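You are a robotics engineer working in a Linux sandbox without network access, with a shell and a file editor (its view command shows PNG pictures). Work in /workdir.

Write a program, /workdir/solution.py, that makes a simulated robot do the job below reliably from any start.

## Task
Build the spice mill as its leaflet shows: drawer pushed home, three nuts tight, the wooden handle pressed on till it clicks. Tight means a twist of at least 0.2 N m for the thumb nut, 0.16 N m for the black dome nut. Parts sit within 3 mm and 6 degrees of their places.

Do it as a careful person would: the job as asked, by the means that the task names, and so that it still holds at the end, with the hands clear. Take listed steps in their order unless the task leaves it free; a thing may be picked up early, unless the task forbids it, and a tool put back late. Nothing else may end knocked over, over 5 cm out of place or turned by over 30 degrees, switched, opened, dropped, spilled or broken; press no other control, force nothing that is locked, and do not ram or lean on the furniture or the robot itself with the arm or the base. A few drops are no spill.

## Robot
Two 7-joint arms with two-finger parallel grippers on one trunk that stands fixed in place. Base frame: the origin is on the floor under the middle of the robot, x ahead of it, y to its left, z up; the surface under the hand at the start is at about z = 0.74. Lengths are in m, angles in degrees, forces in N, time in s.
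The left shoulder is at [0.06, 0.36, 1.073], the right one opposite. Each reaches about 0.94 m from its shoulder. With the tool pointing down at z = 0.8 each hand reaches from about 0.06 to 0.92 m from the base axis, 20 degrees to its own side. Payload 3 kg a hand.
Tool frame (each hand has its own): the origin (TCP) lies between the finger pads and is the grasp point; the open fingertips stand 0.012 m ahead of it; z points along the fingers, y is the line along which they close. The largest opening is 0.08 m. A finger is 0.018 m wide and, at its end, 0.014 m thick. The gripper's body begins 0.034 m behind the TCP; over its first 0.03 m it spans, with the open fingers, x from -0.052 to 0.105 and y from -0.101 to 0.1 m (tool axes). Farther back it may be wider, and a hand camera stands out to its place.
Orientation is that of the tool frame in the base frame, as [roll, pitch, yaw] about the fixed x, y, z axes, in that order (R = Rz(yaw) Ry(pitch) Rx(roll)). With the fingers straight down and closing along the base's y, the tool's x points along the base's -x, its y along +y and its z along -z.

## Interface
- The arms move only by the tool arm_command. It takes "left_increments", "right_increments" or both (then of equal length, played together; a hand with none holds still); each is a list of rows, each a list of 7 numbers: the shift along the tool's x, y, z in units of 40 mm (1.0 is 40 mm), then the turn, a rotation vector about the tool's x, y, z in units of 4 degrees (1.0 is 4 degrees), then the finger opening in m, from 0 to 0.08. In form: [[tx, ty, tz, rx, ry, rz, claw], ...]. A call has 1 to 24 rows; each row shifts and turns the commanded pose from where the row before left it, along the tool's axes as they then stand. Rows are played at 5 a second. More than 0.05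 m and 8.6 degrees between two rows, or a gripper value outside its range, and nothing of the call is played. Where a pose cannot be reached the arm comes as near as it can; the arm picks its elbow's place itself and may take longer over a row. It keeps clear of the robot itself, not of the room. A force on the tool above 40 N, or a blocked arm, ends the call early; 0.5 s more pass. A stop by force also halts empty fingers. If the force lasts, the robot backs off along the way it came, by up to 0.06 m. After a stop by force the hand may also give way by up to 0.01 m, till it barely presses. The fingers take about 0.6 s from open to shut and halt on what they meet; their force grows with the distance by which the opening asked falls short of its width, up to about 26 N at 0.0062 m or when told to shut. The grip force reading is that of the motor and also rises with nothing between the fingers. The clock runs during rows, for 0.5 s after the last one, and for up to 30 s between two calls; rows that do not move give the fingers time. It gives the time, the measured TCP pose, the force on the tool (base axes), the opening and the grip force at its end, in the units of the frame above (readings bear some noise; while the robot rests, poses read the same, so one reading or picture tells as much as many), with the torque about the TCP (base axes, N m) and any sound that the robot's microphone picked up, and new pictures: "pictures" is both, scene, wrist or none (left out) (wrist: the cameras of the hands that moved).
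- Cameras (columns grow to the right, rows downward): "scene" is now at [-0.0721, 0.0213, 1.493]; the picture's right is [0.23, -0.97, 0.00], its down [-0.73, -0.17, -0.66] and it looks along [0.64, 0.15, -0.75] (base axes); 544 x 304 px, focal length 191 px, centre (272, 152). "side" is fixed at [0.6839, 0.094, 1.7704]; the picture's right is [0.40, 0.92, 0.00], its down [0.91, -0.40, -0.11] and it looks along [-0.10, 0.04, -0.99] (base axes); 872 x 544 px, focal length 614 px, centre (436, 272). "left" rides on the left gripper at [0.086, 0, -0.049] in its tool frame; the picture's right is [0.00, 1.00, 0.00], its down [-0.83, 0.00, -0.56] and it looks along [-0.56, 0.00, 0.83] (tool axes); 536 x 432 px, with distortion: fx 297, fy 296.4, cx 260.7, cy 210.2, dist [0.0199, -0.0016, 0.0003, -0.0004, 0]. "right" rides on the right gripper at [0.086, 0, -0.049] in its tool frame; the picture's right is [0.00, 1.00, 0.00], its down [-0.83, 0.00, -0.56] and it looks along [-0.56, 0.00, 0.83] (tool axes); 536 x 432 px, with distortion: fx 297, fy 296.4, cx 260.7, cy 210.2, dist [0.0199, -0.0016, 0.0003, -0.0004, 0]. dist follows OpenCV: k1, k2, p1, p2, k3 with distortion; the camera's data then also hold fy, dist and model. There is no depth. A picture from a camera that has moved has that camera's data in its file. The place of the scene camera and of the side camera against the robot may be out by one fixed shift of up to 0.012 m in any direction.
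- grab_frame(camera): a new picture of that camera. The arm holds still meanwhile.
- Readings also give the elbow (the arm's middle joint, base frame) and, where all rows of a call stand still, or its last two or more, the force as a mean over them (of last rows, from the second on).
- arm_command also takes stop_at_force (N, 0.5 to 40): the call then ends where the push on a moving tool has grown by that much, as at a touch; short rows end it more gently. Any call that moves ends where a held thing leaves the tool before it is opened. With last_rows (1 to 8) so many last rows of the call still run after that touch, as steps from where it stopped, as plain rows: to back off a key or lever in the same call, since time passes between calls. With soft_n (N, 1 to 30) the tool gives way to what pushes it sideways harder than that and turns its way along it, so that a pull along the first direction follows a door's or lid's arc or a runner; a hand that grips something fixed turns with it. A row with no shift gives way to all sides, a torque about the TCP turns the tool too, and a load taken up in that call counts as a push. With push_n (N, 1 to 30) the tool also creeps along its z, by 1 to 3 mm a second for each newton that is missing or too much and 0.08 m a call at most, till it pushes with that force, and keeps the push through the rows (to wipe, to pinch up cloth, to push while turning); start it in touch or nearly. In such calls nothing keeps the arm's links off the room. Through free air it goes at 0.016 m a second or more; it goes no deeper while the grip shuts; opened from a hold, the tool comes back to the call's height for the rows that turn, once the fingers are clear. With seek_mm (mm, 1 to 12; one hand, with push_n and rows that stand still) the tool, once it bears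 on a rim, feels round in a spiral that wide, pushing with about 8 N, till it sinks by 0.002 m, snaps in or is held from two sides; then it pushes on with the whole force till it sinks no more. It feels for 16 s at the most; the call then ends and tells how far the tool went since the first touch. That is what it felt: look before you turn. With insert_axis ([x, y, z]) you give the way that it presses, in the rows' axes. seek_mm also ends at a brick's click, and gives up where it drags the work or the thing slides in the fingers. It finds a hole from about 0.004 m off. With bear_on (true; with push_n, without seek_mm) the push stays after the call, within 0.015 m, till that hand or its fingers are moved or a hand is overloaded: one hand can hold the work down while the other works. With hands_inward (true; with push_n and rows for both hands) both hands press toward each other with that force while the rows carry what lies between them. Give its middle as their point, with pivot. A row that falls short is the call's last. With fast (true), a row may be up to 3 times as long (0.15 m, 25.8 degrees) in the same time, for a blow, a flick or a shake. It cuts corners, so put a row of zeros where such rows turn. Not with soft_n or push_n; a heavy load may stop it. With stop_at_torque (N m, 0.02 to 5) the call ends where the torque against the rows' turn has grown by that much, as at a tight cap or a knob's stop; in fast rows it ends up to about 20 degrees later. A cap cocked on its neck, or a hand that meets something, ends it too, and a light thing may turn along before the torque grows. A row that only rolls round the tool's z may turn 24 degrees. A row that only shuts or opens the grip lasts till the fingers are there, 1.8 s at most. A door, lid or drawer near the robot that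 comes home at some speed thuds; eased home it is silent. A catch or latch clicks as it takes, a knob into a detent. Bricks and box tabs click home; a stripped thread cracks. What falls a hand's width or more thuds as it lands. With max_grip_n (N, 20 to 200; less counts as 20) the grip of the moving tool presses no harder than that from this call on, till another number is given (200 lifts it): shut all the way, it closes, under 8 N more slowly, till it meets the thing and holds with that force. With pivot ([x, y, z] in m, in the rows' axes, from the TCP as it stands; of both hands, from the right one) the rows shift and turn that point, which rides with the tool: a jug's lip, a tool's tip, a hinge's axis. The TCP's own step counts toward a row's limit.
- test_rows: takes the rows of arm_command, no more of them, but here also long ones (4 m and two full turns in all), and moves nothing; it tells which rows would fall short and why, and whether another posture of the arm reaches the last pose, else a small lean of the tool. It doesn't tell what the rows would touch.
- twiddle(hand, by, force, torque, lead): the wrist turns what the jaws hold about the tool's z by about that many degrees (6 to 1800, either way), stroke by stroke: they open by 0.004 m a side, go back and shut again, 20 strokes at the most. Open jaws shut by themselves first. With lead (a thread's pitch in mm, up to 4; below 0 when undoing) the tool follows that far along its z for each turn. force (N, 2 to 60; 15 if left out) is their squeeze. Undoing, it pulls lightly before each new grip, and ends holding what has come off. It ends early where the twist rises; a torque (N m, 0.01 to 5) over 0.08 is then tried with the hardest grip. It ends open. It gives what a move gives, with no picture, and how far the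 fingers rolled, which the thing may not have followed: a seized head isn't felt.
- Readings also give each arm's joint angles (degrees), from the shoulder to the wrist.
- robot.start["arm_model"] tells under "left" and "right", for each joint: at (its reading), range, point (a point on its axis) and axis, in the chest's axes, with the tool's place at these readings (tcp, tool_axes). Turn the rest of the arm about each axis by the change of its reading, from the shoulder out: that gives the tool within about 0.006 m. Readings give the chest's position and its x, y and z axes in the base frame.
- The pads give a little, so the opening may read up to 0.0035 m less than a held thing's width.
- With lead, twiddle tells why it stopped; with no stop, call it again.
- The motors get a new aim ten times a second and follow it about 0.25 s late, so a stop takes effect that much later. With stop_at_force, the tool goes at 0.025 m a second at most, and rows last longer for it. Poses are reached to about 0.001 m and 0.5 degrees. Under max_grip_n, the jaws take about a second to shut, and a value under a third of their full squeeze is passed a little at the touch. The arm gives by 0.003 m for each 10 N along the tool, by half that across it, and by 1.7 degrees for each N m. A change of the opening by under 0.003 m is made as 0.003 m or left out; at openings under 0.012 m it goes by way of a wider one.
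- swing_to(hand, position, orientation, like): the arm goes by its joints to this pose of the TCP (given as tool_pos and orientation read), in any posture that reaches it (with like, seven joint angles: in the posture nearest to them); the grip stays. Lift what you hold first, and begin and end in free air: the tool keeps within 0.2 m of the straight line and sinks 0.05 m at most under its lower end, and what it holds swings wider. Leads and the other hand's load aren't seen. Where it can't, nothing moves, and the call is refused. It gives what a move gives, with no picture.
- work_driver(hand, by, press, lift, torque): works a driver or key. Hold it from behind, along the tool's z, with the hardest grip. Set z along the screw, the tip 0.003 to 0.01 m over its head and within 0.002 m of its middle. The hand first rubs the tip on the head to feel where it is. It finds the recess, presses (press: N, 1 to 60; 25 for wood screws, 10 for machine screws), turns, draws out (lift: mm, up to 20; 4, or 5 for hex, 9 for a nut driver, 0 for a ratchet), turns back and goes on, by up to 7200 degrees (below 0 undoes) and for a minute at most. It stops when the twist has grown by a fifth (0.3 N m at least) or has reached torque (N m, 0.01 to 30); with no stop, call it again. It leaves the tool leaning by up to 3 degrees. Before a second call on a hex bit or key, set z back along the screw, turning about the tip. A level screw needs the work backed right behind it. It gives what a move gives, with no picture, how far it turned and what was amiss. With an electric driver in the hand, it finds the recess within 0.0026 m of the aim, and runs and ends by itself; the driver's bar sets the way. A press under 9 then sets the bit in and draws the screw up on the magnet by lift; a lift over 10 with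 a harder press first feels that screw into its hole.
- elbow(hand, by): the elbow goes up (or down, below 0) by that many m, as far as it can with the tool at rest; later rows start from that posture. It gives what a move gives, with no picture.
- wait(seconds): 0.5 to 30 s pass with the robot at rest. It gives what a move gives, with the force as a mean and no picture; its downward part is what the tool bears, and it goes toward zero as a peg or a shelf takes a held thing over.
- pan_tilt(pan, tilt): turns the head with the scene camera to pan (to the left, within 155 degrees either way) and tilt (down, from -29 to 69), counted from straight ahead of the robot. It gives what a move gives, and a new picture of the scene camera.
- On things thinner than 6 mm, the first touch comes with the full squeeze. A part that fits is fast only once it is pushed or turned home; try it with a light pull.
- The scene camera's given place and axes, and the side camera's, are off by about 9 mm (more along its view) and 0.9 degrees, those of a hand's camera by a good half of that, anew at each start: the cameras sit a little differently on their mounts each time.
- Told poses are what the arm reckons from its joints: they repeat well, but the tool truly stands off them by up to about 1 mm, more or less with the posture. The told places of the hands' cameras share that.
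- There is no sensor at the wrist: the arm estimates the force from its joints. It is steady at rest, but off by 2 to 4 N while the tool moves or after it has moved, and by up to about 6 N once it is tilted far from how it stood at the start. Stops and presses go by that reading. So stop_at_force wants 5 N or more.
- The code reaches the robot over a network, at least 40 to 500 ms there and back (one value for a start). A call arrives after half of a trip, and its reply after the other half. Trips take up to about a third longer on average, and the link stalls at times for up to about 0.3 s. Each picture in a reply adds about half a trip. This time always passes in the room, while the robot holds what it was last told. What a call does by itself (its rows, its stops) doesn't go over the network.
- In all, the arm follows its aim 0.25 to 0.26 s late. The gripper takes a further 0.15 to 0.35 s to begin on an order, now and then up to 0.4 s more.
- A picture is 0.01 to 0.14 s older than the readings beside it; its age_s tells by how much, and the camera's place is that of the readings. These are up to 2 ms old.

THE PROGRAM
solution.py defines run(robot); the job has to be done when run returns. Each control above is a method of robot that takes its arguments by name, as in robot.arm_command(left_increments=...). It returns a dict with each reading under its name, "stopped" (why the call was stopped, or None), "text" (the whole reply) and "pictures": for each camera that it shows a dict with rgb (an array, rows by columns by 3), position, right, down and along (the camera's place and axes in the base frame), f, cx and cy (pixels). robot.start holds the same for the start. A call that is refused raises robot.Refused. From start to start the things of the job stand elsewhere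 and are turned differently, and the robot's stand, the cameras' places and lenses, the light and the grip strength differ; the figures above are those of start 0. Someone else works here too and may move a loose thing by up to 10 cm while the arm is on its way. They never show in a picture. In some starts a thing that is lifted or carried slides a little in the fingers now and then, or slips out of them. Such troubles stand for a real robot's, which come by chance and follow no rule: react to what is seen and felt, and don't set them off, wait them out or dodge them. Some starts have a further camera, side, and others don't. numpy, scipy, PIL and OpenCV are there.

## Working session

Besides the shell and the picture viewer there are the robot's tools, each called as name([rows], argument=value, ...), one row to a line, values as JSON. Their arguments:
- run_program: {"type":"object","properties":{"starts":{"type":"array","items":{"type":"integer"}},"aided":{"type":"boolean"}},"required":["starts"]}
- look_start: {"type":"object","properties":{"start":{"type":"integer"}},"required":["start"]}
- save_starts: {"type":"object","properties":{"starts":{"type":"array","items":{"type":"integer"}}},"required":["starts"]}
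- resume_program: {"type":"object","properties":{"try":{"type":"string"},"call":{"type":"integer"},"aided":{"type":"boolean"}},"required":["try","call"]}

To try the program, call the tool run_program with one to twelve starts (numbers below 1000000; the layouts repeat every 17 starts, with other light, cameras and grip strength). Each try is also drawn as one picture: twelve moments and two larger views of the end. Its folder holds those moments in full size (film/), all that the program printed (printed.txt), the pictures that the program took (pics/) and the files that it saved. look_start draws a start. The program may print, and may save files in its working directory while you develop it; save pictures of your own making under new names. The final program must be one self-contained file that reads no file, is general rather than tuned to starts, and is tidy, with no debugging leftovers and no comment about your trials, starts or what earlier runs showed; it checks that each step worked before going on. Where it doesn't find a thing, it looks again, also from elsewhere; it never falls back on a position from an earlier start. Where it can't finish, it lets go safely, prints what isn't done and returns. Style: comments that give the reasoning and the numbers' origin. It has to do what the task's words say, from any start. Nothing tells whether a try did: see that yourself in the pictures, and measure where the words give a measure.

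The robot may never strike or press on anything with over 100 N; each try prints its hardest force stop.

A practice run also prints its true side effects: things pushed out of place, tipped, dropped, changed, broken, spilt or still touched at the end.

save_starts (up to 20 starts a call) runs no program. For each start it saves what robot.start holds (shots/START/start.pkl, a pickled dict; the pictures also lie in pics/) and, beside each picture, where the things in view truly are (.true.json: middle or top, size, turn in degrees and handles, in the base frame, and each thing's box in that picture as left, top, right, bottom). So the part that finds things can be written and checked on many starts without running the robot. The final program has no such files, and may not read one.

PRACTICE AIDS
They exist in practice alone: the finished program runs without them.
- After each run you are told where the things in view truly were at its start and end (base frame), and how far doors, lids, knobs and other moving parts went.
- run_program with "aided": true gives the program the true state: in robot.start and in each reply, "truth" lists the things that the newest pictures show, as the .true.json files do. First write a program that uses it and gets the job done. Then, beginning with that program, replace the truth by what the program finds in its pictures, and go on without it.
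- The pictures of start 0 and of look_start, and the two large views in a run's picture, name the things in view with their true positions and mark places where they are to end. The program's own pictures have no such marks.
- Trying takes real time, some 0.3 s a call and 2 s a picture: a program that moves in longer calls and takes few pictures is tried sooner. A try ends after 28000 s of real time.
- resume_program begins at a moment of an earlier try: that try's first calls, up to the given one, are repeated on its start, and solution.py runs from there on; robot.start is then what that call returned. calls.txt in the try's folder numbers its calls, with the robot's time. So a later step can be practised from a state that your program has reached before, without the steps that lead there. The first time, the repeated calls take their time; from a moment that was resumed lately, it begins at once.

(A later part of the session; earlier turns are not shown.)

```bash
cd /workdir && cat src/i_job.py
```

```text
# ---------------------------------------------------------------------------
# Looking and handling.
# ---------------------------------------------------------------------------

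# The left camera's x and y, how far it looks up from straight down, and where to; the right one mirrors it.
SURVEY = [(0.34, 0.31, 8, 15), (0.44, 0.31, 12, 25), (0.52, 0.31, 26, 80), (0.56, 0.31, 14, 25), (0.65, 0.31, 28, 55),
          (0.65, 0.28, 34, 5), (0.63, 0.15, 40, 0), (0.63, 0.11, 26, -45), (0.55, 0.11, 18, -90), (0.46, 0.11, 18, -125),
          (0.42, 0.13, 15, -60)]
# Sideways offsets to try when a part meets a rim: holes here take a part from about 1.5 mm off.
NUDGES = [(0, 0)] + [(r * np.cos(a), r * np.sin(a)) for r, n in ((1.5, 6), (3, 10)) for a in np.arange(n) * 2 * np.pi / n]


class Hands(Planner):
    def travel(self, arm, joints, goal):
        body = [PALM_POINTS, finger_points(arm.opening)]
        if arm.load:
            body.append(apply(inv(arm.grasp.pose), arm.load.shape.edges[:, :3]))
        relief, other = self.relief(), self.other_arm(arm)
        relief.rivals[arm] = other.bulk(other.joints)
        for _ in range(4):
            route = relief.route(arm, joints, goal, np.vstack(body))
            if route:
                break
            # The hand may stand too close to something for any swing, so it feels its way toward free air.
            arm.feel(shift(*0.03 * unit(MIDDLE + [0, 0, 0.45] - arm.tool[:3, 3])) @ arm.tool, 4 * MM, 10)
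        else:
            raise Trouble(f"the {arm.side} arm finds no clear way")
        start, stops = route
        if apart(start, arm.tool) > MM:
            arm.move(start)
        for k, (posture, tool) in enumerate(stops):
            if not k or tool is not stops[k - 1][1]:
                arm.swing(posture, tool)

    def park(self, arm):
        if apart(arm.tool, arm.park) > 0.01:
            self.travel(arm, arm.park_joints, arm.park)

    def go(self, way, alone=True):
        if not way:
            raise Trouble("no hand has room to get there")
        if alone:
            self.park(self.other_arm(way.arm))
        self.travel(way.arm, way.joints, way.hover)
        if not way.arm.load:
            way.arm.grip(way.opening)
        return way.arm

    def glance(self, tools):
        """The view, in a list, from whichever of these poses a hand gets to most easily; no view if it gets to none."""
        relief = self.relief()
        way = cheapest(relief.way(arm, [tool], 0.08) for tool in tools for arm in self.arms)
        return [self.go(way).look()] if way else []

    def scan(self):
        """Pictures of the whole table by both hand cameras, from other places after each failure."""
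        views, aside = [], 0.02 * np.sin(2.4 * self.failures)
        for arm in self.arms:
            self.park(self.other_arm(arm))
            own, relief = [], self.relief()
            for x, y, lean, heading in SURVEY:
                camera = shift(x + aside, y * arm.outward, 1.11) @ rz(heading * arm.outward + 500 * aside) @ ry(-lean)
                way = relief.way(arm, [camera @ DOWN @ rz(90) @ inv(CAMERA)], 0.08)
                if way:
                    own.append(self.go(way).look())
            if arm.cast is None:
                calibrate(arm, own)
            views += own
        return views

    def measure(self, things, views, doubt, frame=None):
        """Fits things to the views as one; returns whether they are borne out there."""
        before = [thing.pose for thing in things]
        fit(things, views, doubt, self.others(*things), frame)
        seen = evidence(things, views, self.others(*things), 0.5) > CONVINCING
        for thing, T in zip(things, before):
            thing.pose = thing.pose if seen else T
        return seen

    def survey(self):
        """Keeps what is still where it was, finds what is not, and maps the rest."""
        views = self.scan()
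        finder, held = Finder(views, self.rests), [arm.load for arm in self.arms if arm.load]
        # What may have tumbled is found afresh, and now and then all is, but for what is stuck on the mill, where the finder does not look.
        self.things = [thing for thing in self.things
                       if (self.failures % 3 < 2 and thing.kind not in self.upset or thing.middle[2] > TABLE + 0.06)
                       and self.measure([thing], nearest_views(views, thing), thing.doubt)]
        if not (self.mill and self.measure(self.mill, nearest_views(views, self.mill[0]), self.mill[0].doubt)):
            self.find_mill(finder)
        for kind in KINDS.values():
            for _ in range(kind.count - sum(thing.kind is kind for thing in self.others() + held)):
                self.things += filter(None, [finder.find(kind, self.others())])
        self.check_last(finder)
        self.table, self.scenery = scenery(views, self.others())
        if len(self.mill) == 1:
            self.find_opening(views)

    def check_last(self, finder):
        """The part fitted last may have come off again; then it shows better on the table than on the mill."""
        last = self.mill[-1]
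        stray = len(self.mill) > 1 and finder.find(last.kind, self.others())
        if stray:
            on_mill, on_table = (evidence([thing], nearest_views(finder.views, thing), self.others(last)) for thing in (last, stray))
            if on_table > on_mill:
                self.mill.pop()
                self.things.append(stray)

    def find_mill(self, finder):
        case = finder.find(KINDS["case"], self.things)
        if not case:
            raise Trouble("the case is not in sight")
        if self.mill and case.pose[:3, 0] @ self.case[:3, 0] < 0:   # it is taken not to have been turned about
            case.pose = case.pose @ rz(180)
        self.mill = [case] + [Thing(part.kind, case.pose @ inv(self.case) @ part.pose) for part in self.mill[1:]]

    def find_opening(self, views):
        """Turns the case's +x to its open end.  Where the views show neither end well, a hand goes to look at one."""
        ends = self.case @ rz([0, 180])
        for lean in 48, 40, 55, 33:
            votes = np.array([openness(end, views, self.things) for end in ends])
            if np.ptp(votes) > 1:
                self.mill[0].pose = ends[votes.argmax()]
                return
            cameras = [(end, end @ mm(72, 0, 24) @ rz(aside) @ ry(lean) @ mm(z=260) @ DOWN) for end in ends for aside in (-25, 0, 25)]
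            views = views + self.glance(camera @ rz(spin) @ inv(CAMERA) for end, camera in cameras for spin in (0, 90, 180, 270)
                                        if not hidden(apply(end, END_WALL), camera[:3, 3], self.things).any())
        raise Trouble("the case's open end is not in sight")

    def measure_mill(self, views, *held):
        """An arm misjudges its own height by up to 1 mm, so to each view the mill may stand a little high or low."""
        level = shift(z=TABLE - self.case[2, 3])
        for part in self.mill:
            part.pose = level @ part.pose
        self.things += held   # what the hand holds hides a piece of the mill
        seen = self.measure(self.mill, views, (2, 2, 0.8, 0, 0, 1.5))
        self.things = [thing for thing in self.things if thing not in held]
        if not seen:
            raise Trouble("the mill is not where it was")

    def examine(self, part):
        """Close looks from three sides tell in which of several ways a part lies."""
        views, rests, others = [], self.rests(part.kind), self.others(part)
        for headings in HEADINGS.reshape(3, -1)[:, 2:6]:
            views += self.glance(shift(*part.middle) @ rz(heading) @ ry(lean) @ DOWN @ mm(z=-100) for heading in headings for lean in (0, 30, 50))
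        place = min((part.pose @ inv(rest) for rest in rests), key=tilt_of)
        # From afar, the heading of a small part that lies on its side does not show.
        guesses = [Thing(part.kind, shift(*place[:2, 3], TABLE) @ rz(yaw_of(place) + turn) @ rest) for rest in rests
                   for turn in range(0, 360, 30 if part.shape.radius < 0.03 and tilt_of(rest) else 360)]
        for guess in guesses:
            fit([guess], views, 1.3 * guess.doubt, others)
        part.pose = max(part, *guesses, key=lambda guess: evidence([guess], views, others, 0.5)).pose
        if not self.measure([part], views, part.doubt):
            raise Trouble(f"the {part.name} is not where it was")

    def take(self, part, grasp, way):
        """Looks at the part from close by, grips it and checks the grip by its width."""
        arm, held = self.go(way), inv(part.pose) @ way.tool
        if not self.measure([part], [arm.look()], np.where(np.isin(np.arange(6), (0, 1, 5)), 1.5, 0.3) * part.doubt):
            raise Trouble(f"the {part.name} is not where it was")
        tool = part.pose @ held
        self.touched = part.kind
        arm.exit = grasp.opening, tool @ HOVER
        arm.move(tool @ mm(z=-40))
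        if arm.feel(tool, 3 * MM, 8) > 2.5 * MM and arm.feel(tool, 2 * MM, 10) > 2.5 * MM:
            raise Trouble(f"the fingers met something on their way to the {part.name}")
        if abs(arm.grip(0) - grasp.width + MM) > 2.5 * MM:
            raise Trouble(f"the fingers closed to {arm.opening / MM:.1f} mm, which is not the {part.name}'s width")
        self.things.remove(part)
        arm.load, arm.grasp, arm.exit = part, grasp, None
        arm.move(mm(z=20) @ arm.tool, 6 * MM)
        return arm

    @staticmethod
    def let_go(arm):
        """Opens the fingers a little and draws them back along themselves."""
        arm.load, arm.exit = None, (arm.grasp.opening, arm.tool @ HOVER)
        arm.leave()

    def set_down(self, arm, places):
        """Puts what the hand holds on the table, at the first of the places that it can reach."""
        part, relief = arm.load, self.relief()
        way = next(filter(None, (self.to_goal(relief, arm, [(T, 0) for T in poses], arm.grasp, LIFT) for poses in places)), None)
        self.go(way)
        arm.feel(mm(z=-1) @ way.tool)
        part.pose = way.tool @ inv(arm.grasp.pose)
        self.things.append(part)
        self.let_go(arm)
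        if not self.measure([part], [arm.look()], (4, 4, 0, 0, 0, part.doubt[5])):
            raise Trouble(f"the {part.name} is not where it was put")

    def set_aside(self, part, helps=lambda: True):
        """Moves a part to a place where that helps, if there is one; returns whether it did."""
        start = part.pose
        for poses in self.spare_places(part) if self.can_take(part) else ():
            goals = []
            for part.pose in poses:
                goals += [(part.pose, 0)] if helps() else []
            part.pose = start
            plan = self.transfer(part, goals, LIFT)
            if plan:
                self.set_down(self.take(part, *plan), [[T for T, _ in goals]])
                return True
        return False

    def fetch(self, step):
        """Takes a part of the step's kind.  One that no hand can bring straight to the mill
        is first put down where a hand can, and parts that are in the way are set aside."""
        for _ in range(4):
            parts, (goals, back) = self.loose(step.kind.name), self.goals(step)
            for part in parts:
                if len({round(tilt_of(rest)) for rest in self.rests(part.kind)}) > 1 and part.middle[2] < TABLE + 0.06:
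                    self.examine(part)
                plan = self.transfer(part, goals, back, step.swivel)
                if plan:
                    return self.take(part, *plan)
            if not parts:
                # Only the crank is long and light enough to lie on a small part and hide it.
                any(self.set_aside(crank) for crank in self.loose("crank") if crank.middle[2] > TABLE + 14 * MM)
                raise Trouble(f"no {step.kind.name} is in sight")
            near = sorted((thing for thing in self.things if thing.kind.grasps and thing is not part),
                          key=lambda thing: apart(thing.pose, part.pose))[:3]
            if not (self.set_aside(part, lambda: self.transfer(part, goals, back, step.swivel))
                    or any(self.set_aside(thing, lambda: self.can_take(part)) for thing in near
                           if not self.can_take(part) and self.can_take(part, thing))):
                break
        raise Trouble(f"no hand can get at the {step.kind.name}")

    def insert(self, arm, step):
        """Brings the held part to the mill, sees where both are, and feels the part in."""
        part, (goals, back) = arm.load, self.goals(step)
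        way = self.to_goal(self.relief(), arm, goals, arm.grasp, back, step.swivel)
        if not way:
            raise Trouble(f"there is no room to fit the {part.name}")
        base = self.fitted(step.on)
        goal = inv(base.pose) @ way.tool @ inv(arm.grasp.pose)
        self.go(way)
        view = arm.look()
        part.pose = arm.tool @ inv(arm.grasp.pose)
        self.measure_mill([view], part)
        # The pads fix the part along their closing line; it can only have slid between them, or
        # drooped, the more the farther from its middle it is held.
        droop = 1.5 + norm(part.middle[:2] - arm.tool[:2, 3]) / (25 * MM)
        fit([part], [view], (2, 0.3, 2, 0.3, droop, 0.3), self.mill, arm.tool)
        if base.name == "crank":   # from the side its droop shows well, but not its heading
            fit([base], [view], (0.3, 0.3, 1.5, 1, 4, 0.7), [part, *self.others(base)], base.pose)
        held, part.pose = inv(part.pose) @ arm.tool, base.pose @ goal
        arm.exit = arm.grasp.opening, shift(*back + 6 * MM * unit(back)) @ part.pose @ held
        self.feel_in(arm, step, part.pose, held, back)
        self.mill.append(part)
        self.let_go(arm)

    def feel_in(self, arm, step, goal, held, back):
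        """Presses the part toward its goal; where it meets a rim, tries again a little to one side or turned."""
        outward, sideways = unit(back), self.case[:3, 1]

        def aim(angle, gap):
            return shift(*MM * nudge @ [np.cross(sideways, outward), sideways] + gap * outward) @ goal @ rz(angle) @ held

        def swivel(end, gap):
            if end != angle:
                arm.rows([arm.tool, *aim(np.linspace(angle, end, 2 + int(abs(end - angle) / 4)), gap)])
            return end

        def press():
            arm.feel(aim(angle, -1.5 * MM))
            return (arm.tool - aim(angle, 0))[:3, 3] @ outward

        tries, angle, gap, least = [(np.zeros(2), step.sweeps[0])], 0, norm(back) + 2 * MM, np.inf
        while tries:
            nudge, (first, last) = tries.pop(0)
            arm.move(aim(angle, gap + 3 * MM), 8 * MM)
            angle = swivel(first, gap + 3 * MM)
            gap = press()
            if first != last and 3 * MM < gap < norm(back) - 5 * MM:
                angle = swivel(last, gap - 1.5 * MM)   # which makes the arm bear on it with 5 N
                gap = press()
            if gap < 3 * MM:
                swivel(0 if first != last else angle, 0.5 * MM)
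                return
            arm.move(shift(*3 * MM * outward) @ arm.tool, 4 * MM)
            if gap < least - 4 * MM:   # it has met a deeper rim, and the search begins anew from here
                least, tries = gap, list(product(nudge + NUDGES, step.sweeps))[1:]
        raise Trouble(f"the {step.kind.name} does not go on")
```

```bash
cd /workdir && cat src/j_build.py
```

```text
# ---------------------------------------------------------------------------
# The job.  Each piece of work may be begun anew after a failure: it first
# looks at how far things have got.
# ---------------------------------------------------------------------------

ATTEMPTS = 6
THREAD = 2160            # the nuts take six turns of 1 mm
ARM_OF_CRANK = 0.0835    # from the spindle to the pin


class Builder(Hands):
    near = None    # the arm that has just let go of a part on the mill
    finished = 0   # how many pieces of work on that part are done

    def inspect(self, arm, step):
        """Looks at the mill; returns how far the step's part is from its seat, in mm along the seat's axes."""
        view, part = arm.look(), self.fitted(step.kind.name)
        self.measure_mill([view])
        if not self.measure([part], [view], step.slack, part.pose):
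            raise Trouble(f"the {part.name} does not show on the mill")
        return (inv(self.fitted(step.on).pose @ step.seat) @ part.pose)[:3, 3] / MM

    def settle_case(self):
        """Moves the case if the drawer or the hands lack room where it stands."""
        for _ in range(3):
            move = self.case_move()
            if not move:
                return
            self.move_case(*move)

    def move_case(self, grasp, way, path):
        arm = self.go(way)
        arm.grip(0)
        self.measure_mill([arm.look()])
        tool = self.case @ grasp.pose
        arm.exit = 0, tool @ HOVER
        arm.move(tool @ mm(z=-20))
        if arm.feel(tool) > 2 * MM or abs(arm.grip(0.08) - grasp.width) > 4 * MM:
            raise Trouble("the fingers found no hold in the case")
        # One run of rows that ends as high as it began, since the arm sags under the case.
        stops = [tool, *(T @ grasp.pose for T in path)]
        stopped = arm.rows([tool] + [T for a, b in zip(stops, stops[1:]) for T in steps_to(a, b, 6 * MM)] + stops[-1:] * 2)
        self.mill[0].pose = arm.tool @ inv(grasp.pose) if stopped else path[-1]
        arm.exit = 0, arm.tool @ HOVER
        arm.leave()
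        if stopped:
            raise Trouble(f"the case did not get to its place: {stopped}")
        self.measure_mill([arm.look()])

    def push_drawer(self, step):
        drawer = self.fitted("drawer")
        knob = (inv(self.case) @ drawer.pose @ mm(64.5))[0, 3] / MM
        way = self.to_knob(self.relief(drawer), knob)
        arm = self.go(way)
        start, end = (inv(self.case) @ T for T in (way.hover @ inv(HOVER), way.tool))
        for pushes in range(4):
            # From in front a picture gives the drawer's depth to 3 mm only, so the push goes on till it
            # is stopped, or else so far beyond home that the case slides.
            if self.inspect(arm, step)[0] < 4 and pushes:
                drawer.pose = self.case @ step.seat
                return
            arm.exit = 0, self.case @ start @ HOVER
            arm.move(self.case @ start)
            arm.exit = 0, self.case @ end @ HOVER
            drawer.pose = self.case @ shift(max(0, arm.feel(self.case @ mm(-3.5) @ end, 3 * MM, 15) - 5 * MM)) @ step.seat
            arm.move(shift(*6 * MM * self.case[:3, 0]) @ arm.tool)
            arm.leave()
        raise Trouble("the drawer is not home")

    def screw(self, way, step, tighten, alone=True):
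        """Sets the fingers round a nut, has it tightened, and checks that it is at its seat."""
        arm, nut, grasp = self.go(way, alone), self.fitted(step.kind.name), KINDS["nut"].grasps[0]
        held = inv(self.case @ step.seat) @ way.tool
        self.inspect(arm, step)
        tool = self.case @ mm(z=max(0, THREAD - nut.turned) / 360) @ step.seat @ held
        arm.exit = grasp.opening, tool @ HOVER
        arm.move(tool @ mm(z=-30))
        if arm.feel(tool, 3 * MM, 8) > 3 * MM:
            raise Trouble(f"the fingers met something on their way to the {nut.name}")
        tight = tighten(arm, nut)
        nut.pose = self.case @ step.seat
        arm.exit = grasp.opening, arm.tool @ HOVER
        arm.leave()
        height = self.inspect(arm, step)[2]   # good to about 1.5 mm
        if height > 2.5 or not tight:
            nut.turned = min(nut.turned, THREAD - 360 * np.clip(height, 0, 6))
            raise Trouble(f"the {nut.name} is not tight on its seat")
        nut.pose = self.case @ step.seat
        return arm

    @staticmethod
    def spin(arm, nut, till=THREAD + 900):
        """Spins a nut on till it has made so many degrees in all, or is tight; returns whether it is.
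        The wrist's feeling is rough, so a twist that rises before the thread's end has to do so thrice."""
        stalls = 0
        for _ in range(10):
            if nut.turned > till - 20:
                break
            # 0.3 N m is half as much again as a thumb nut needs, for the same reason.
            stopped = arm.call("twiddle", hand=arm.side, by=min(1080, till - nut.turned), lead=1, force=30, torque=0.3)
            nut.turned += arm.reading["fingers rolled"]
            stalls = stalls + 1 if stopped and arm.reading["fingers rolled"] < 40 else 0
            if stopped and nut.turned > THREAD - 80 or stalls == 3:
                return True
        return False

    def tighten_nut(self, step):
        self.screw(self.to_nut(self.relief(self.fitted("nut")), self.case @ step.seat, self.arms), step, self.spin)

    @property
    def crank_heading(self):
        return yaw_of(inv(self.case) @ self.fitted("crank").pose)

    def see_crank(self, arm):
        view, crank = arm.look(), self.fitted("crank")
        self.measure_mill([view])
        handle = [part for part in self.mill if part.name == "handle"]
        if not self.measure([crank, *handle], [view], CRANK_SLACK, crank.pose):
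            raise Trouble("the crank does not show on the mill")

    def tighten_dome(self, step):
        """The spindle turns freely, so one hand holds the crank back while the other turns the nut."""
        crank = self.case @ mm(z=133) @ rz(self.crank_heading)
        _, fork, way = self.to_fork(self.relief(self.fitted("crank"), self.fitted("dome")), crank) or (0, None, None)
        holder = self.go(fork)
        holder.exit = fork.opening, fork.tool @ mm(z=-60)
        holder.move(fork.tool @ mm(z=-30))
        if holder.feel(fork.tool, 3 * MM, 8) > 4 * MM:
            raise Trouble("the fingers met the crank's end")
        self.park(self.screw(way, step, self.wrench, alone=False))
        holder.leave()

    def wrench(self, arm, nut):
        """Quick strokes overshoot and could force the spindle's square round in the crank.  So the dome nut's last
        half turn is made in small steps, and the twist is read from the crank's push on the hand that holds it."""
        def twist():
            return ARM_OF_CRANK * np.dot(arm.reading[self.other_arm(arm).side + "_mean force"], self.fitted("crank").pose[:3, 1])

        self.spin(arm, nut, THREAD - 120)
        arm.call("wait", seconds=1)
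        zero, felt = twist(), 0
        for count in range(60):
            ahead = arm.signs[6] * (arm.joints[6] - JOINT_RANGE[6].mean())
            if not count or ahead > 120:   # a new grip, with room for the last joint to turn
                arm.grip(KINDS["dome"].grasps[0].opening)
                arm.move(arm.tool @ rz(-np.clip(ahead + 60, 0, 170)))
                arm.grip(0)
            # Once seated, the twist grows by 0.0125 N m a degree.
            angle = 12 if felt < 0.05 else 4
            end = arm.tool @ mm(z=angle / 360) @ rz(angle)
            arm.rows([arm.tool, *steps_to(arm.tool, end, MM), *[end] * 4])
            nut.turned, felt = nut.turned + angle, abs(twist() - zero)
            if felt > 0.23:
                # Turning back takes the spindle's square to the middle of its play in the crank.
                arm.rows(arm.tool @ rz(np.linspace(0, -10, 6)))
                return True
        return False

    def aim_crank(self, step=None):
        """Turns the crank to the drawer's end by its hub and the dome nut together, which loosens nothing."""
        for _ in range(3):
            crank, dome = self.fitted("crank"), self.fitted("dome")
            relief, heading = self.relief(crank, dome), self.crank_heading
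            grasps = [mm(z=133) @ fingertips(6, spin=spin) for spin in (0, 90, 180, 270)]
            tools = [[self.case @ rz(angle) @ grasp for angle in np.linspace(heading, 0, 5)] for grasp in grasps]
            way = cheapest(relief.way(arm, [path[0] @ HOVER, *path, path[-1] @ HOVER], 0.038, tool=path[0])
                           for arm in self.arms for path in tools)
            arm = self.go(way)
            grasp = inv(self.case @ rz(heading)) @ way.tool
            self.see_crank(arm)
            heading = self.crank_heading
            if abs(heading) < 2:
                return
            tool = self.case @ rz(heading) @ grasp
            arm.exit = way.opening, tool @ HOVER
            arm.move(tool @ mm(z=-30))
            if arm.feel(tool, 3 * MM, 8) > 2.5 * MM or abs(arm.grip(0) - 0.0245) > 3 * MM:
                raise Trouble("the fingers did not close on the crank's hub")
            arm.exit = way.opening, self.case @ grasp @ HOVER
            arm.move(self.case @ grasp)
            crank.pose = self.case @ mm(z=133)
            arm.leave()
            self.see_crank(arm)
            if abs(self.crank_heading) < 3:
                return
        raise Trouble("the crank does not stay at the drawer's end")

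    def press_handle(self, step):
        """Presses with shut fingertips.  The crank gives by 4 degrees till it lies on the thumb nut, and the
        handle clicks only when it stands along its pin, so the tips go with it and then feel to either side."""
        if any(arm.heard for arm in self.arms):
            return
        handle, crank = self.fitted("handle"), self.fitted("crank")
        relief = self.relief(handle, crank)
        tools = crank.pose @ step.leave @ rz(HEADINGS) @ fingertips(36)
        way = cheapest(relief.way(arm, [tool @ HOVER, tool @ mm(z=10)], 0, tool=tool) for arm in self.arms for tool in tools)
        arm = self.go(way)
        held = inv(crank.pose) @ way.tool
        self.see_crank(arm)
        self.check(step, arm)
        level = self.case @ mm(z=133) @ rz(self.crank_heading)
        bent = level @ mm(z=5) @ ry(4) @ mm(z=-5) @ held
        arm.exit = 0, level @ held @ HOVER
        arm.move(level @ held @ mm(z=-8))
        arm.rows([arm.tool, level @ held, *steps_to(level @ held, bent @ mm(z=2), 2 * MM)])
        for force, x, y in (26, 0, 0), (30, 1.5, 0), (30, -1.5, 0), (30, 0, 1.5), (30, 0, -1.5):
            aside = shift(*level[:3, :3] @ [x * MM, y * MM, 0]) @ arm.tool
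            if not arm.heard:
                arm.rows([arm.tool, *[aside] * 12, *[arm.tool] * 2], push_n=force)
        arm.line(level @ held @ mm(z=-12), 3 * MM)   # the arm's give comes off this way back
        arm.leave()
        if not arm.heard:
            raise Trouble("the handle has not clicked")

    def check(self, step, arm=None):
        """Sees that the part went as far as it should.  If not, it counts as loose again."""
        arm = arm or self.near or self.go(self.to_nut(self.relief(), self.case @ mm(z=175), self.arms))
        part, off = self.fitted(step.kind.name), self.inspect(arm, step) - (inv(step.seat) @ step.leave)[:3, 3] / MM
        if off[2] > 2.5 + step.slack[2]:
            self.things.append(self.mill.pop())
            raise Trouble(f"the {part.name} stands {off[2]:.0f} mm too high")
        if part.name in ("crank", "dome"):
            self.see_crank(arm)
        elif part.name != "drawer":   # its seat places it more truly than a picture can
            part.pose = self.fitted(step.on).pose @ step.leave

    def build(self, step):
        self.near = None
        if len(self.mill) < STEPS.index(step) + 2:
            if step.kind.name == "drawer":
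                self.settle_case()
            elif step.kind.name == "handle":
                self.aim_crank()
            self.near, self.finished = self.fetch(step), 0
            self.arms[0].heard = self.arms[1].heard = False
            self.insert(self.near, step)
        works = {"drawer": [self.check, self.push_drawer], "nut": [self.check, self.tighten_nut],
                 "dome": [self.check, self.tighten_dome], "handle": [self.press_handle, self.aim_crank]}
        for work in works.get(step.kind.name, [self.check])[self.finished:]:
            work(step)
            self.finished += 1

    def recover(self):
        """Backs out, sees afresh where everything is, and empties the hands."""
        for arm in self.arms:
            arm.leave()
        self.survey()
        for arm in self.arms:
            if arm.load:
                self.set_down(arm, self.spare_places(arm.load))

    def persist(self, step):
        for self.failures in range(ATTEMPTS):
            try:
                if self.failures or not self.mill:
                    self.recover()
                self.build(step)
                return True
            except Trouble as trouble:
                print(f"Attempt {self.failures + 1} at the {step.kind.name} failed: {trouble}.")
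                self.upset |= {step.kind, self.touched}
        return False

    def rest(self):
        for arm in self.arms:
            try:
                arm.leave()
                if arm.load:
                    self.set_down(arm, self.spare_places(arm.load))
                self.park(arm)
            except Trouble as trouble:
                print(f"The {arm.side} arm stays where it is: {trouble}.")


def run(robot):
    builder, left = Builder(robot), list(STEPS)
    while left and builder.persist(left[0]):
        left.pop(0)
    builder.rest()
    print("Not done: " + ", ".join(step.kind.name for step in left) if left else "The mill is built.")
```

View /workdir/pics/w1.png

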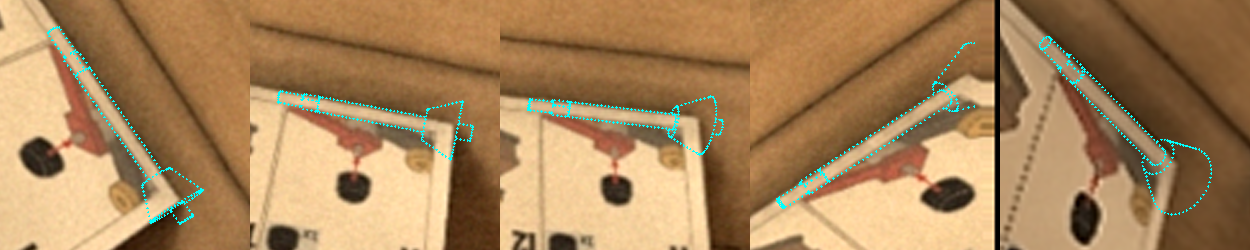

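```bash
cd /workdir && cat src/f_arm.py src/g_room.py
```

```text
# ---------------------------------------------------------------------------
# The arms.  Link lengths and joint ranges are those of robot.start["arm_model"].
# ---------------------------------------------------------------------------

UPPER_ARM = np.array([0.0825, 0, 0.316])
FOREARM = np.array([-0.0825, 0, 0.384])
WRIST, HAND = 0.088, 0.207
JOINT_RANGE = np.array([[-164, 164], [-99, 99], [-164, 164], [6, 174], [-164, 164], [-33, 179], [-209, 119]])

# Balls (x, y, z, radius in mm) that cover the right arm's links, by the frame they ride on.  The left arm is its mirror image.
BALLS = {
    0: [(0, 0, 130, 65), (0, 0, 210, 65)],
    1: [(-82, 0, -60, 65), (0, -55, 0, 62), (0, 55, 0, 62)],
    2: [(-82, 0, 90, 62), (-82, 0, 170, 62)],
    3: [(0, 55, -160, 48), (0, 85, -110, 35), (0, 90, -60, 38), (0, 80, 0, 55)],
    4: [(0, 0, 0, 58), (-88, 0, -25, 55), (-88, 0, 25, 52)],
    5: [(0, 0, -135, 50), (0, -58, -120, 36), (0, 58, -120, 36)],
}
HAND_BALLS = np.array([(0, -55, -65, 55), (0, 55, -65, 55), (80, 0, -50, 35), (0, 0, -10, 35)]) * MM
COMPASS = unit(np.array([d for d in product((-1, 0, 1), (-1, 0, 1), (-1, 0)) if any(d)]))

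# The gripper, from the task's figures and the hand cameras' view of the fingers.
PALM = Shape([Box((-28, 28), (-102, 102), (-100, -34)), Box((-52, -28), (-22, 22), (-100, -55)),
              Box((28, 68), (-12, 12), (-62, -34)), Box((68, 107), (-18, 18), (-72, -32))], step=6)
PALM_POINTS = np.vstack([PALM.skin[:, :3], PALM.edges[::2, :3]])
FINGER = [((-9, 9), (0, 14), (-6, 12)), ((-10, 10), (7, 21), (-15, -6)),
          ((-10, 10), (12, 27), (-24, -15)), ((-10, 10), (18, 33), (-34, -24))]


@lru_cache(None)
def fingers(opening):
    """The shape of both fingers at an opening in whole mm."""
    return Shape([Box(x, sorted(side * (opening / 2 + np.array(y))), z)
                  for x, y, z in FINGER for side in (-1, 1)], step=5)


def finger_points(opening):
    return fingers(round(opening / MM)).edges[:, :3]


def placed(balls, frame):
    centres = apply(frame, balls[:, :3])
    return np.concatenate([centres, np.broadcast_to(balls[:, 3:], centres[..., :1].shape)], -1)


class Arm:
    def __init__(self, robot, side):
        self.robot, self.side, self.reading = robot, side, robot.start
        self.outward = 1 if side == "left" else -1
        # The left arm counts its odd joints the other way round.
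        self.signs = np.where(np.arange(7) % 2, 1, -self.outward)
        self.tool, self.claw = self.read_tool, self.opening
        self.shoulder = np.zeros(3)
        self.shoulder = self.tool[:3, 3] - self.frames(self.joints)[-1][:3, 3]
        self.park = shift(0.3, 0.36 * self.outward, 1.15) @ DOWN
        self.park_joints = min(self.postures(self.park), key=self.strain)
        self.mount, self.cast = np.eye(4), None   # the camera's true place against its told one, and its colour cast
        self.cameras = []                         # its told places against the tool's
        self.load = self.grasp = None             # the thing held, and how
        self.exit = None                          # the opening and the pose by which to leave a tight place
        self.heard = False

    @property
    def read_tool(self):
        rotation = Rotation.from_euler("xyz", self.reading[self.side + "_orientation"], degrees=True)
        return pose(self.reading[self.side + "_tool_pos"], rotation.as_matrix())

    @property
    def joints(self):
        return np.array(self.reading[self.side + "_joint angles"])

    @property
    def opening(self):
        return self.reading[self.side + "_gripper_width"]

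    def frames(self, joints):
        """Upper arm, elbow before and after its joint, wrist likewise, and tool."""
        q = joints * self.signs
        frames = [shift(*self.shoulder) @ rz(q[..., 0]) @ ry(q[..., 1])]
        frames.append(frames[-1] @ rz(q[..., 2]) @ shift(*UPPER_ARM))
        frames.append(frames[-1] @ ry(q[..., 3]))
        frames.append(frames[-1] @ shift(*FOREARM) @ rz(q[..., 4]))
        frames.append(frames[-1] @ ry(q[..., 5]))
        frames.append(frames[-1] @ shift(-WRIST) @ rz(q[..., 6]) @ shift(z=HAND))
        return frames

    def balls(self, joints):
        frames = self.frames(joints)
        return np.concatenate([placed(np.array(balls) * MM * [1, -self.outward, 1, 1], frames[k])
                               for k, balls in BALLS.items()], -2)

    def bulk(self, joints):
        return np.concatenate([self.balls(joints), placed(HAND_BALLS, self.frames(joints)[-1])], -2)

    def postures(self, tool):
        """All postures that reach a pose, in closed form for each angle of the last joint."""
        q7 = np.arange(*JOINT_RANGE[6], 2.0) * self.signs[6]
        wrist = tool @ shift(z=-HAND) @ rz(-q7) @ shift(WRIST)
        reach = np.einsum("nji,nj->ni", wrist[:, :3, :3], wrist[:, :3, 3] - self.shoulder)
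        a, b = norm(UPPER_ARM), norm(FOREARM)
        with np.errstate(invalid="ignore"):
            q4 = np.degrees(np.arccos(((reach ** 2).sum(1) - a * a - b * b) / (2 * a * b))
                            + np.arctan2(*UPPER_ARM[::2]) - np.arctan2(*FOREARM[::2]))
            along = (ry(-q4)[:, :3, :3] @ UPPER_ARM + FOREARM)[:, 2]
            half = np.degrees(np.arccos(along / np.hypot(reach[:, 0], reach[:, 2])))
        found = []
        for bend, flip in product((1, -1), repeat=2):
            q6 = np.degrees(np.arctan2(-reach[:, 0], reach[:, 2])) + bend * half
            x, y, _ = np.einsum("nij,nj->in", ry(q6)[:, :3, :3], reach)
            q5 = 180 - np.degrees(np.arctan2(y, x))
            R = wrist @ ry(-q6) @ rz(-q5) @ ry(-q4)
            q123 = np.degrees([np.arctan2(flip * R[:, 1, 2], flip * R[:, 0, 2]),
                               flip * np.arccos(np.clip(R[:, 2, 2], -1, 1)),
                               np.arctan2(flip * R[:, 2, 1], -flip * R[:, 2, 0])])
            found.append(np.c_[q123.T, q4, q5, q6, q7] * self.signs)
        middle = JOINT_RANGE.mean(1)
        q = middle + wrap(np.vstack(found) - middle)
        # Rows need some play at each joint; at 26 degrees the elbow is straight.
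        return q[(self.play(q) > 6).all(1) & (q[:, 3] > 42)]

    def follow(self, joints, tool):
        """For each of these postures the nearest that reaches the pose; NaN where none is near."""
        postures = np.vstack([self.postures(tool), np.full(7, 1e3)])
        nearest = postures[norm(joints[..., None, :] - postures, axis=-1).argmin(-1)]
        return np.where(np.abs(nearest - joints).max(-1, keepdims=True) < 60, nearest, np.nan)

    @staticmethod
    def play(joints):
        return np.minimum(joints - JOINT_RANGE[:, 0], JOINT_RANGE[:, 1] - joints)

    def strain(self, joints):
        """Small for an upright elbow that is well bent, and joints far from their ends."""
        ease = ((joints[..., [0, 2, 4]] / [90, 45, 140]) ** 2).sum(-1)
        cramp = (np.maximum(0, 1 - self.play(joints) / 25) ** 2).sum(-1)
        return ease + 2 * cramp + np.maximum(0, (70 - joints[..., 3]) / 20) ** 2

    def call(self, control, **arguments):
        try:
            self.reading = getattr(self.robot, control)(**arguments)
        except self.robot.Refused as refusal:
            raise Refusal(f"the {self.side} arm refused: {refusal}") from None
        self.tool = self.read_tool
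        self.heard |= any(word in str(self.reading.get("heard")) for word in ("snap", "click"))
        if self.load and (self.opening < self.grasp.width / 2 or "left the tool" in str(self.reading["stopped"])):
            name, self.load = self.load.name, None
            raise Trouble(f"the {name} slipped out of the fingers")
        return self.reading["stopped"]

    def swing(self, joints, tool, halvings=2):
        """swing_to has its own idea of what is clear; where it finds no way, it is led along this one by halves."""
        angles = Rotation.from_matrix(tool[:3, :3]).as_euler("xyz", degrees=True)
        try:
            if self.call("swing_to", hand=self.side, position=tool[:3, 3].tolist(), orientation=angles.tolist(), like=joints.tolist()):
                raise Trouble(f"the {self.side} arm's swing ended early: {self.reading['stopped']}")
        except Refusal:
            if not halvings:
                raise
            middle = (self.joints + joints) / 2
            self.swing(middle, self.frames(middle)[-1], halvings - 1)
            self.swing(joints, tool, halvings - 1)

    def rows(self, poses, **options):
        """Plays the steps from pose to pose; returns why they stopped, if they did."""
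        steps = [inv(a) @ b for a, b in zip(poses, poses[1:])]
        rows = [[*(s[:3, 3] / 0.04).tolist(), *(np.degrees(rotvec(s)) / 4).tolist(), self.claw] for s in steps]
        for first in range(0, len(rows), 24):
            if self.call("arm_command", **{self.side + "_increments": rows[first:first + 24]}, **options):
                return self.reading["stopped"]
        if apart(self.tool, poses[-1]) < 1.5 * MM:   # steps are truer than the reading, which is noisy
            self.tool = poses[-1]
        return None

    def line(self, goal, step=12 * MM, **options):
        return self.rows([self.tool, *steps_to(self.tool, goal, step), goal], **options)

    def move(self, goal, step=12 * MM):
        """A straight move through free air."""
        if self.line(goal, step) or apart(self.tool, goal) > 8 * MM:
            raise Trouble(f"the {self.side} arm fell short of its aim: {self.reading['stopped']}")

    def feel(self, goal, step=2 * MM, force=6):
        """A slow move that ends at a touch; returns how far short of the goal it ended."""
        self.line(goal, step, stop_at_force=force)
        return apart(self.tool, goal)

    def grip(self, opening):
        if abs(opening - self.claw) > MM or abs(opening - self.opening) > 3 * MM:
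            self.claw = float(np.clip(opening, 0, 0.08))
            self.rows([self.tool] * 2)
        return self.opening

    def leave(self):
        """Backs out of a tight place, letting go of all but a load."""
        if self.exit:
            (opening, goal), self.exit = self.exit, None
            if not self.load:
                self.grip(opening)
            self.move(goal)

    def look(self):
        """A picture.  The camera's told place is steadier than the tool's, so it gives the tool's too."""
        view = View(self.robot.grab_frame(camera=self.side)["pictures"][self.side], self)
        offset = inv(self.read_tool @ CAMERA) @ view.told
        self.cameras.append(np.r_[offset[:3, 3], rotvec(offset)])
        self.tool = view.told @ inv(CAMERA @ twist(np.mean(self.cameras, 0)))
        return view
# ---------------------------------------------------------------------------
# The room, as a map of heights above the table.
# ---------------------------------------------------------------------------

GRID = Grid(*SURVEYED, 2 * MM)
CEILING = 0.27   # nothing on the table is taller; the hands start above this


def depths(view, views):
    """For each pixel the depth at which its pattern matches that of two or more neighbouring views, else 0."""
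    near = sorted(views, key=lambda other: apart(other.pose, view.pose) + 0.3 * norm(other.pose[:3, 2] - view.pose[:3, 2]))[1:6]
    best, found, half = np.ones_like(view.pattern), np.zeros_like(view.pattern), np.diag([0.5, 0.5, 1])
    for nearness in np.linspace(1 / 0.16, 1 / 0.6, 80):
        total = 0
        for other in near:
            T = inv(other.pose) @ view.pose
            homography = half @ other.lens @ (T[:3, :3] + np.outer(T[:3, 3], [0, 0, nearness])) @ inv(half @ view.lens)
            total = total + warp(other.pattern, homography, best.shape)
        match = blur(total * view.pattern, 5)
        found[match > best], best = 1 / nearness, np.maximum(match, best)
    return cv2.resize(cv2.erode(found, disc(4)), view.clear.shape[::-1], interpolation=cv2.INTER_NEAREST)


def scenery(views, things):
    """Where the table is, and the heights of all that is no part of the kit.
    The air is free wherever a camera saw through it, to the bare table or to a matched pattern."""
    known = cv2.dilate(np.uint8(heights(things, GRID) > 0), disc(10))
    bare, seen = (sum(view.from_above(getattr(view, mask), GRID).astype(int) for view in views) for mask in ("bare", "clear"))
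    # Patches of the table's colour on other things are small, and so are knots and the gaps between planks.
    table = np.uint8(bare > 0.5 * seen) | known
    for change, radius in (cv2.MORPH_OPEN, 4), (cv2.MORPH_CLOSE, 6), (cv2.MORPH_OPEN, 12):
        table = cv2.morphologyEx(table, change, disc(radius))
    labels = cv2.connectedComponents(table)[1]
    table = np.uint8(labels == np.bincount(labels[labels > 0]).argmax())
    top, points = np.full(GRID.shape, CEILING, np.float32), GRID.points(*np.indices(GRID.shape))
    for view in views:
        on_table = warp(table, inv(view.plane(GRID, TABLE)), view.clear.shape)
        free = depths(view, views) - 6 * MM if (view.clear > on_table).mean() > 0.2 else np.zeros(on_table.shape, "f")
        free = np.where(on_table, np.float32(cv2.erode(view.bare, disc(2))), free * view.clear)
        depth = np.float32((points - view.eye) @ view.pose[:3, 2])
        for z in np.arange(0, CEILING, 0.01):
            limit = view.from_above(free, GRID, TABLE + z, cv2.INTER_NEAREST)
            top[(limit > np.abs(depth + z * view.pose[2, 2])) & (top > z)] = z
    top[(table > 0) & (top < 0.05)] = 0
    top = cv2.dilate(top * (1 - known), disc(1)) * (1 - known)
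    top[:int(np.median(table.argmax(0))) + 12] = 0   # between the robot and the table
    top[:, table.sum(0) < 0.1 / GRID.cell] = 2       # beside the table there may be a wall
    return table > 0, top


class Way:
    """How an arm gets to work: it swings to `hover`, arriving in the posture `joints`, and goes on straight to `tool`."""

    def __init__(self, arm, joints, hover, tool, opening, cost):
        self.arm, self.joints, self.hover, self.tool, self.opening, self.cost = arm, joints, hover, tool, opening, cost


def cheapest(ways):
    return min(filter(None, ways), key=lambda way: way.cost, default=None)


class Relief:
    """Tests of what stays clear of the room and of the other arm.  Margins are in mm."""

    def __init__(self, top, arms, luck):
        top[0, np.abs(GRID.points(0, np.arange(GRID.shape[1]))[:, 1]) < 0.2] = 0.4   # the trunk
        self.top, self.luck = top, luck
        self.rivals = {arm: other.bulk(other.park_joints) for arm, other in (arms, arms[::-1])}

    @remembered
    def grown(self, margin):
        return cv2.dilate(self.top, disc(margin * MM / GRID.cell + 0.5))

    def clears(self, points, beside, above):
        return (points[..., 2] - TABLE - above * MM > self.grown(beside)[GRID.index(points)]).all(-1)

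    def clears_arm(self, arm, joints, hand=True, margin=20):
        balls = arm.balls(np.nan_to_num(joints))
        skin = (balls[..., None, :3] + balls[..., None, 3:] * COMPASS).reshape(len(joints), -1, 3)
        own, rival = (arm.bulk(np.nan_to_num(joints)) if hand else balls)[:, :, None], self.rivals[arm]
        gap = norm(own[..., :3] - rival[:, :3], axis=-1) - own[..., 3] - rival[:, 3]
        return np.isfinite(joints).all(1) & self.clears(skin, margin, margin / 2) & (gap > 0.75 * margin * MM).all((1, 2))

    def tightness(self, poses, opening):
        """A cost for how close the hand comes to things along the poses."""
        path = np.array([poses[0]] + [between(a, b, share) for a, b in zip(poses, poses[1:]) for share in (0.33, 0.67, 1)])
        tips, palm = (apply(path, points).reshape(-1, 3) for points in (finger_points(opening), PALM_POINTS))
        if not (self.clears(tips, 2, 0.3) and self.clears(palm, 4, 2.5)):
            return np.inf
        return np.dot([1.5, 1.5, 0.5], [not self.clears(*test) for test in ((tips, 6, 0.3), (palm, 10, 3), (palm, 20, 3))])

    def way(self, arm, poses, opening, cost=0.0, tool=None, hand=True):
        """The easiest way for an arm along the poses, or None.  It works at the last one, or else at `tool`."""
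        cost += self.tightness(poses, opening)
        joints = arm.postures(poses[0]) if cost < np.inf else []
        if not len(joints):
            return None
        far = ((joints - arm.joints) ** 2).sum(1) / 250 ** 2
        best = np.argsort(arm.strain(joints) + far)[:24]
        track = joints = joints[best]
        strain = np.zeros(len(joints))
        for T in poses:
            track = arm.follow(track, T)
            strain = np.where(self.clears_arm(arm, track, hand), np.maximum(strain, arm.strain(track)), np.inf)
            if strain.min() == np.inf:
                return None
        k = np.argmin(strain + far[best])
        return Way(arm, joints[k], poses[0], poses[-1] if tool is None else tool, opening, cost + strain[k] + far[best][k] + self.luck())

    def swings(self, arm, a, b, body, wary):
        """Whether the swing between two postures is clear.  Unless wary, it may leave a place tighter than the margins."""
        path = np.linspace(a, b, 50)
        if not (self.clears_arm(arm, path) if wary else self.clears_arm(arm, path[8:], margin=2)).all():
            return False
        tools = arm.frames(path)[-1]
        at = tools[:, :3, 3]
        # swing_to refuses to stray by 0.2 m from the straight line or to sink by 0.05 m.
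        return (norm(at - np.linspace(at[0], at[-1], 50), axis=1).max() < 0.17 and at[:, 2].min() > at[[0, -1], 2].min() - 0.04
                and self.clears(apply(tools, body), *((14, 12) if wary else (3, 3))).all())

    def route(self, arm, joints, goal, body):
        """The lowest clear way to a posture, if any: a pose to rise to, and the postures to swing through.
        Where no single swing is clear, a tree of swings is grown through random postures on the way."""
        starts, ends, dice = [(arm.joints, arm.tool)], [(joints, goal)], np.random.default_rng(0)
        for stops, z in product((starts, ends), (0.025, 0.025, 0.03, 0.04, 0.05, 0.06)):
            q, T = stops[-1]
            stops.append((arm.follow(q, shift(z=z) @ T), shift(z=z) @ T))
        ends[1:] = [(q, T) for q, T in ends[1:] if self.swings(arm, joints, q, body, False)]
        for wary in True, False:
            for (a, start), (b, end) in sorted(product(starts, ends), key=lambda pair: pair[0][1][2, 3] + pair[1][1][2, 3]):
                if self.swings(arm, a, b, body, wary):
                    return start, [(b, end), (joints, goal)]
            tree = [(start, [(a, start)]) for a, start in starts if np.isfinite(a).all()]
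            for breadth in np.linspace(0, 40, 400):
                q = arm.joints + dice.uniform(0.1, 0.9) * (joints - arm.joints) + dice.normal(0, breadth, 7)
                T = arm.frames(q)[-1]
                if arm.play(q).min() < 6 or q[3] < 42 or T[2, 2] > -0.3 or not self.swings(arm, q, q, body, True):
                    continue
                for start, stops in sorted(tree, key=lambda branch: norm(branch[1][-1][0] - q) + 60 * len(branch[1]))[:12]:
                    if self.swings(arm, stops[-1][0], q, body, wary):
                        for b, end in ends:
                            if self.swings(arm, b, q, body, wary):
                                return start, [*stops[1:], (q, T), (b, end), (joints, goal)]
                        tree.append((start, [*stops, (q, T)]))
                        break
        return None
```

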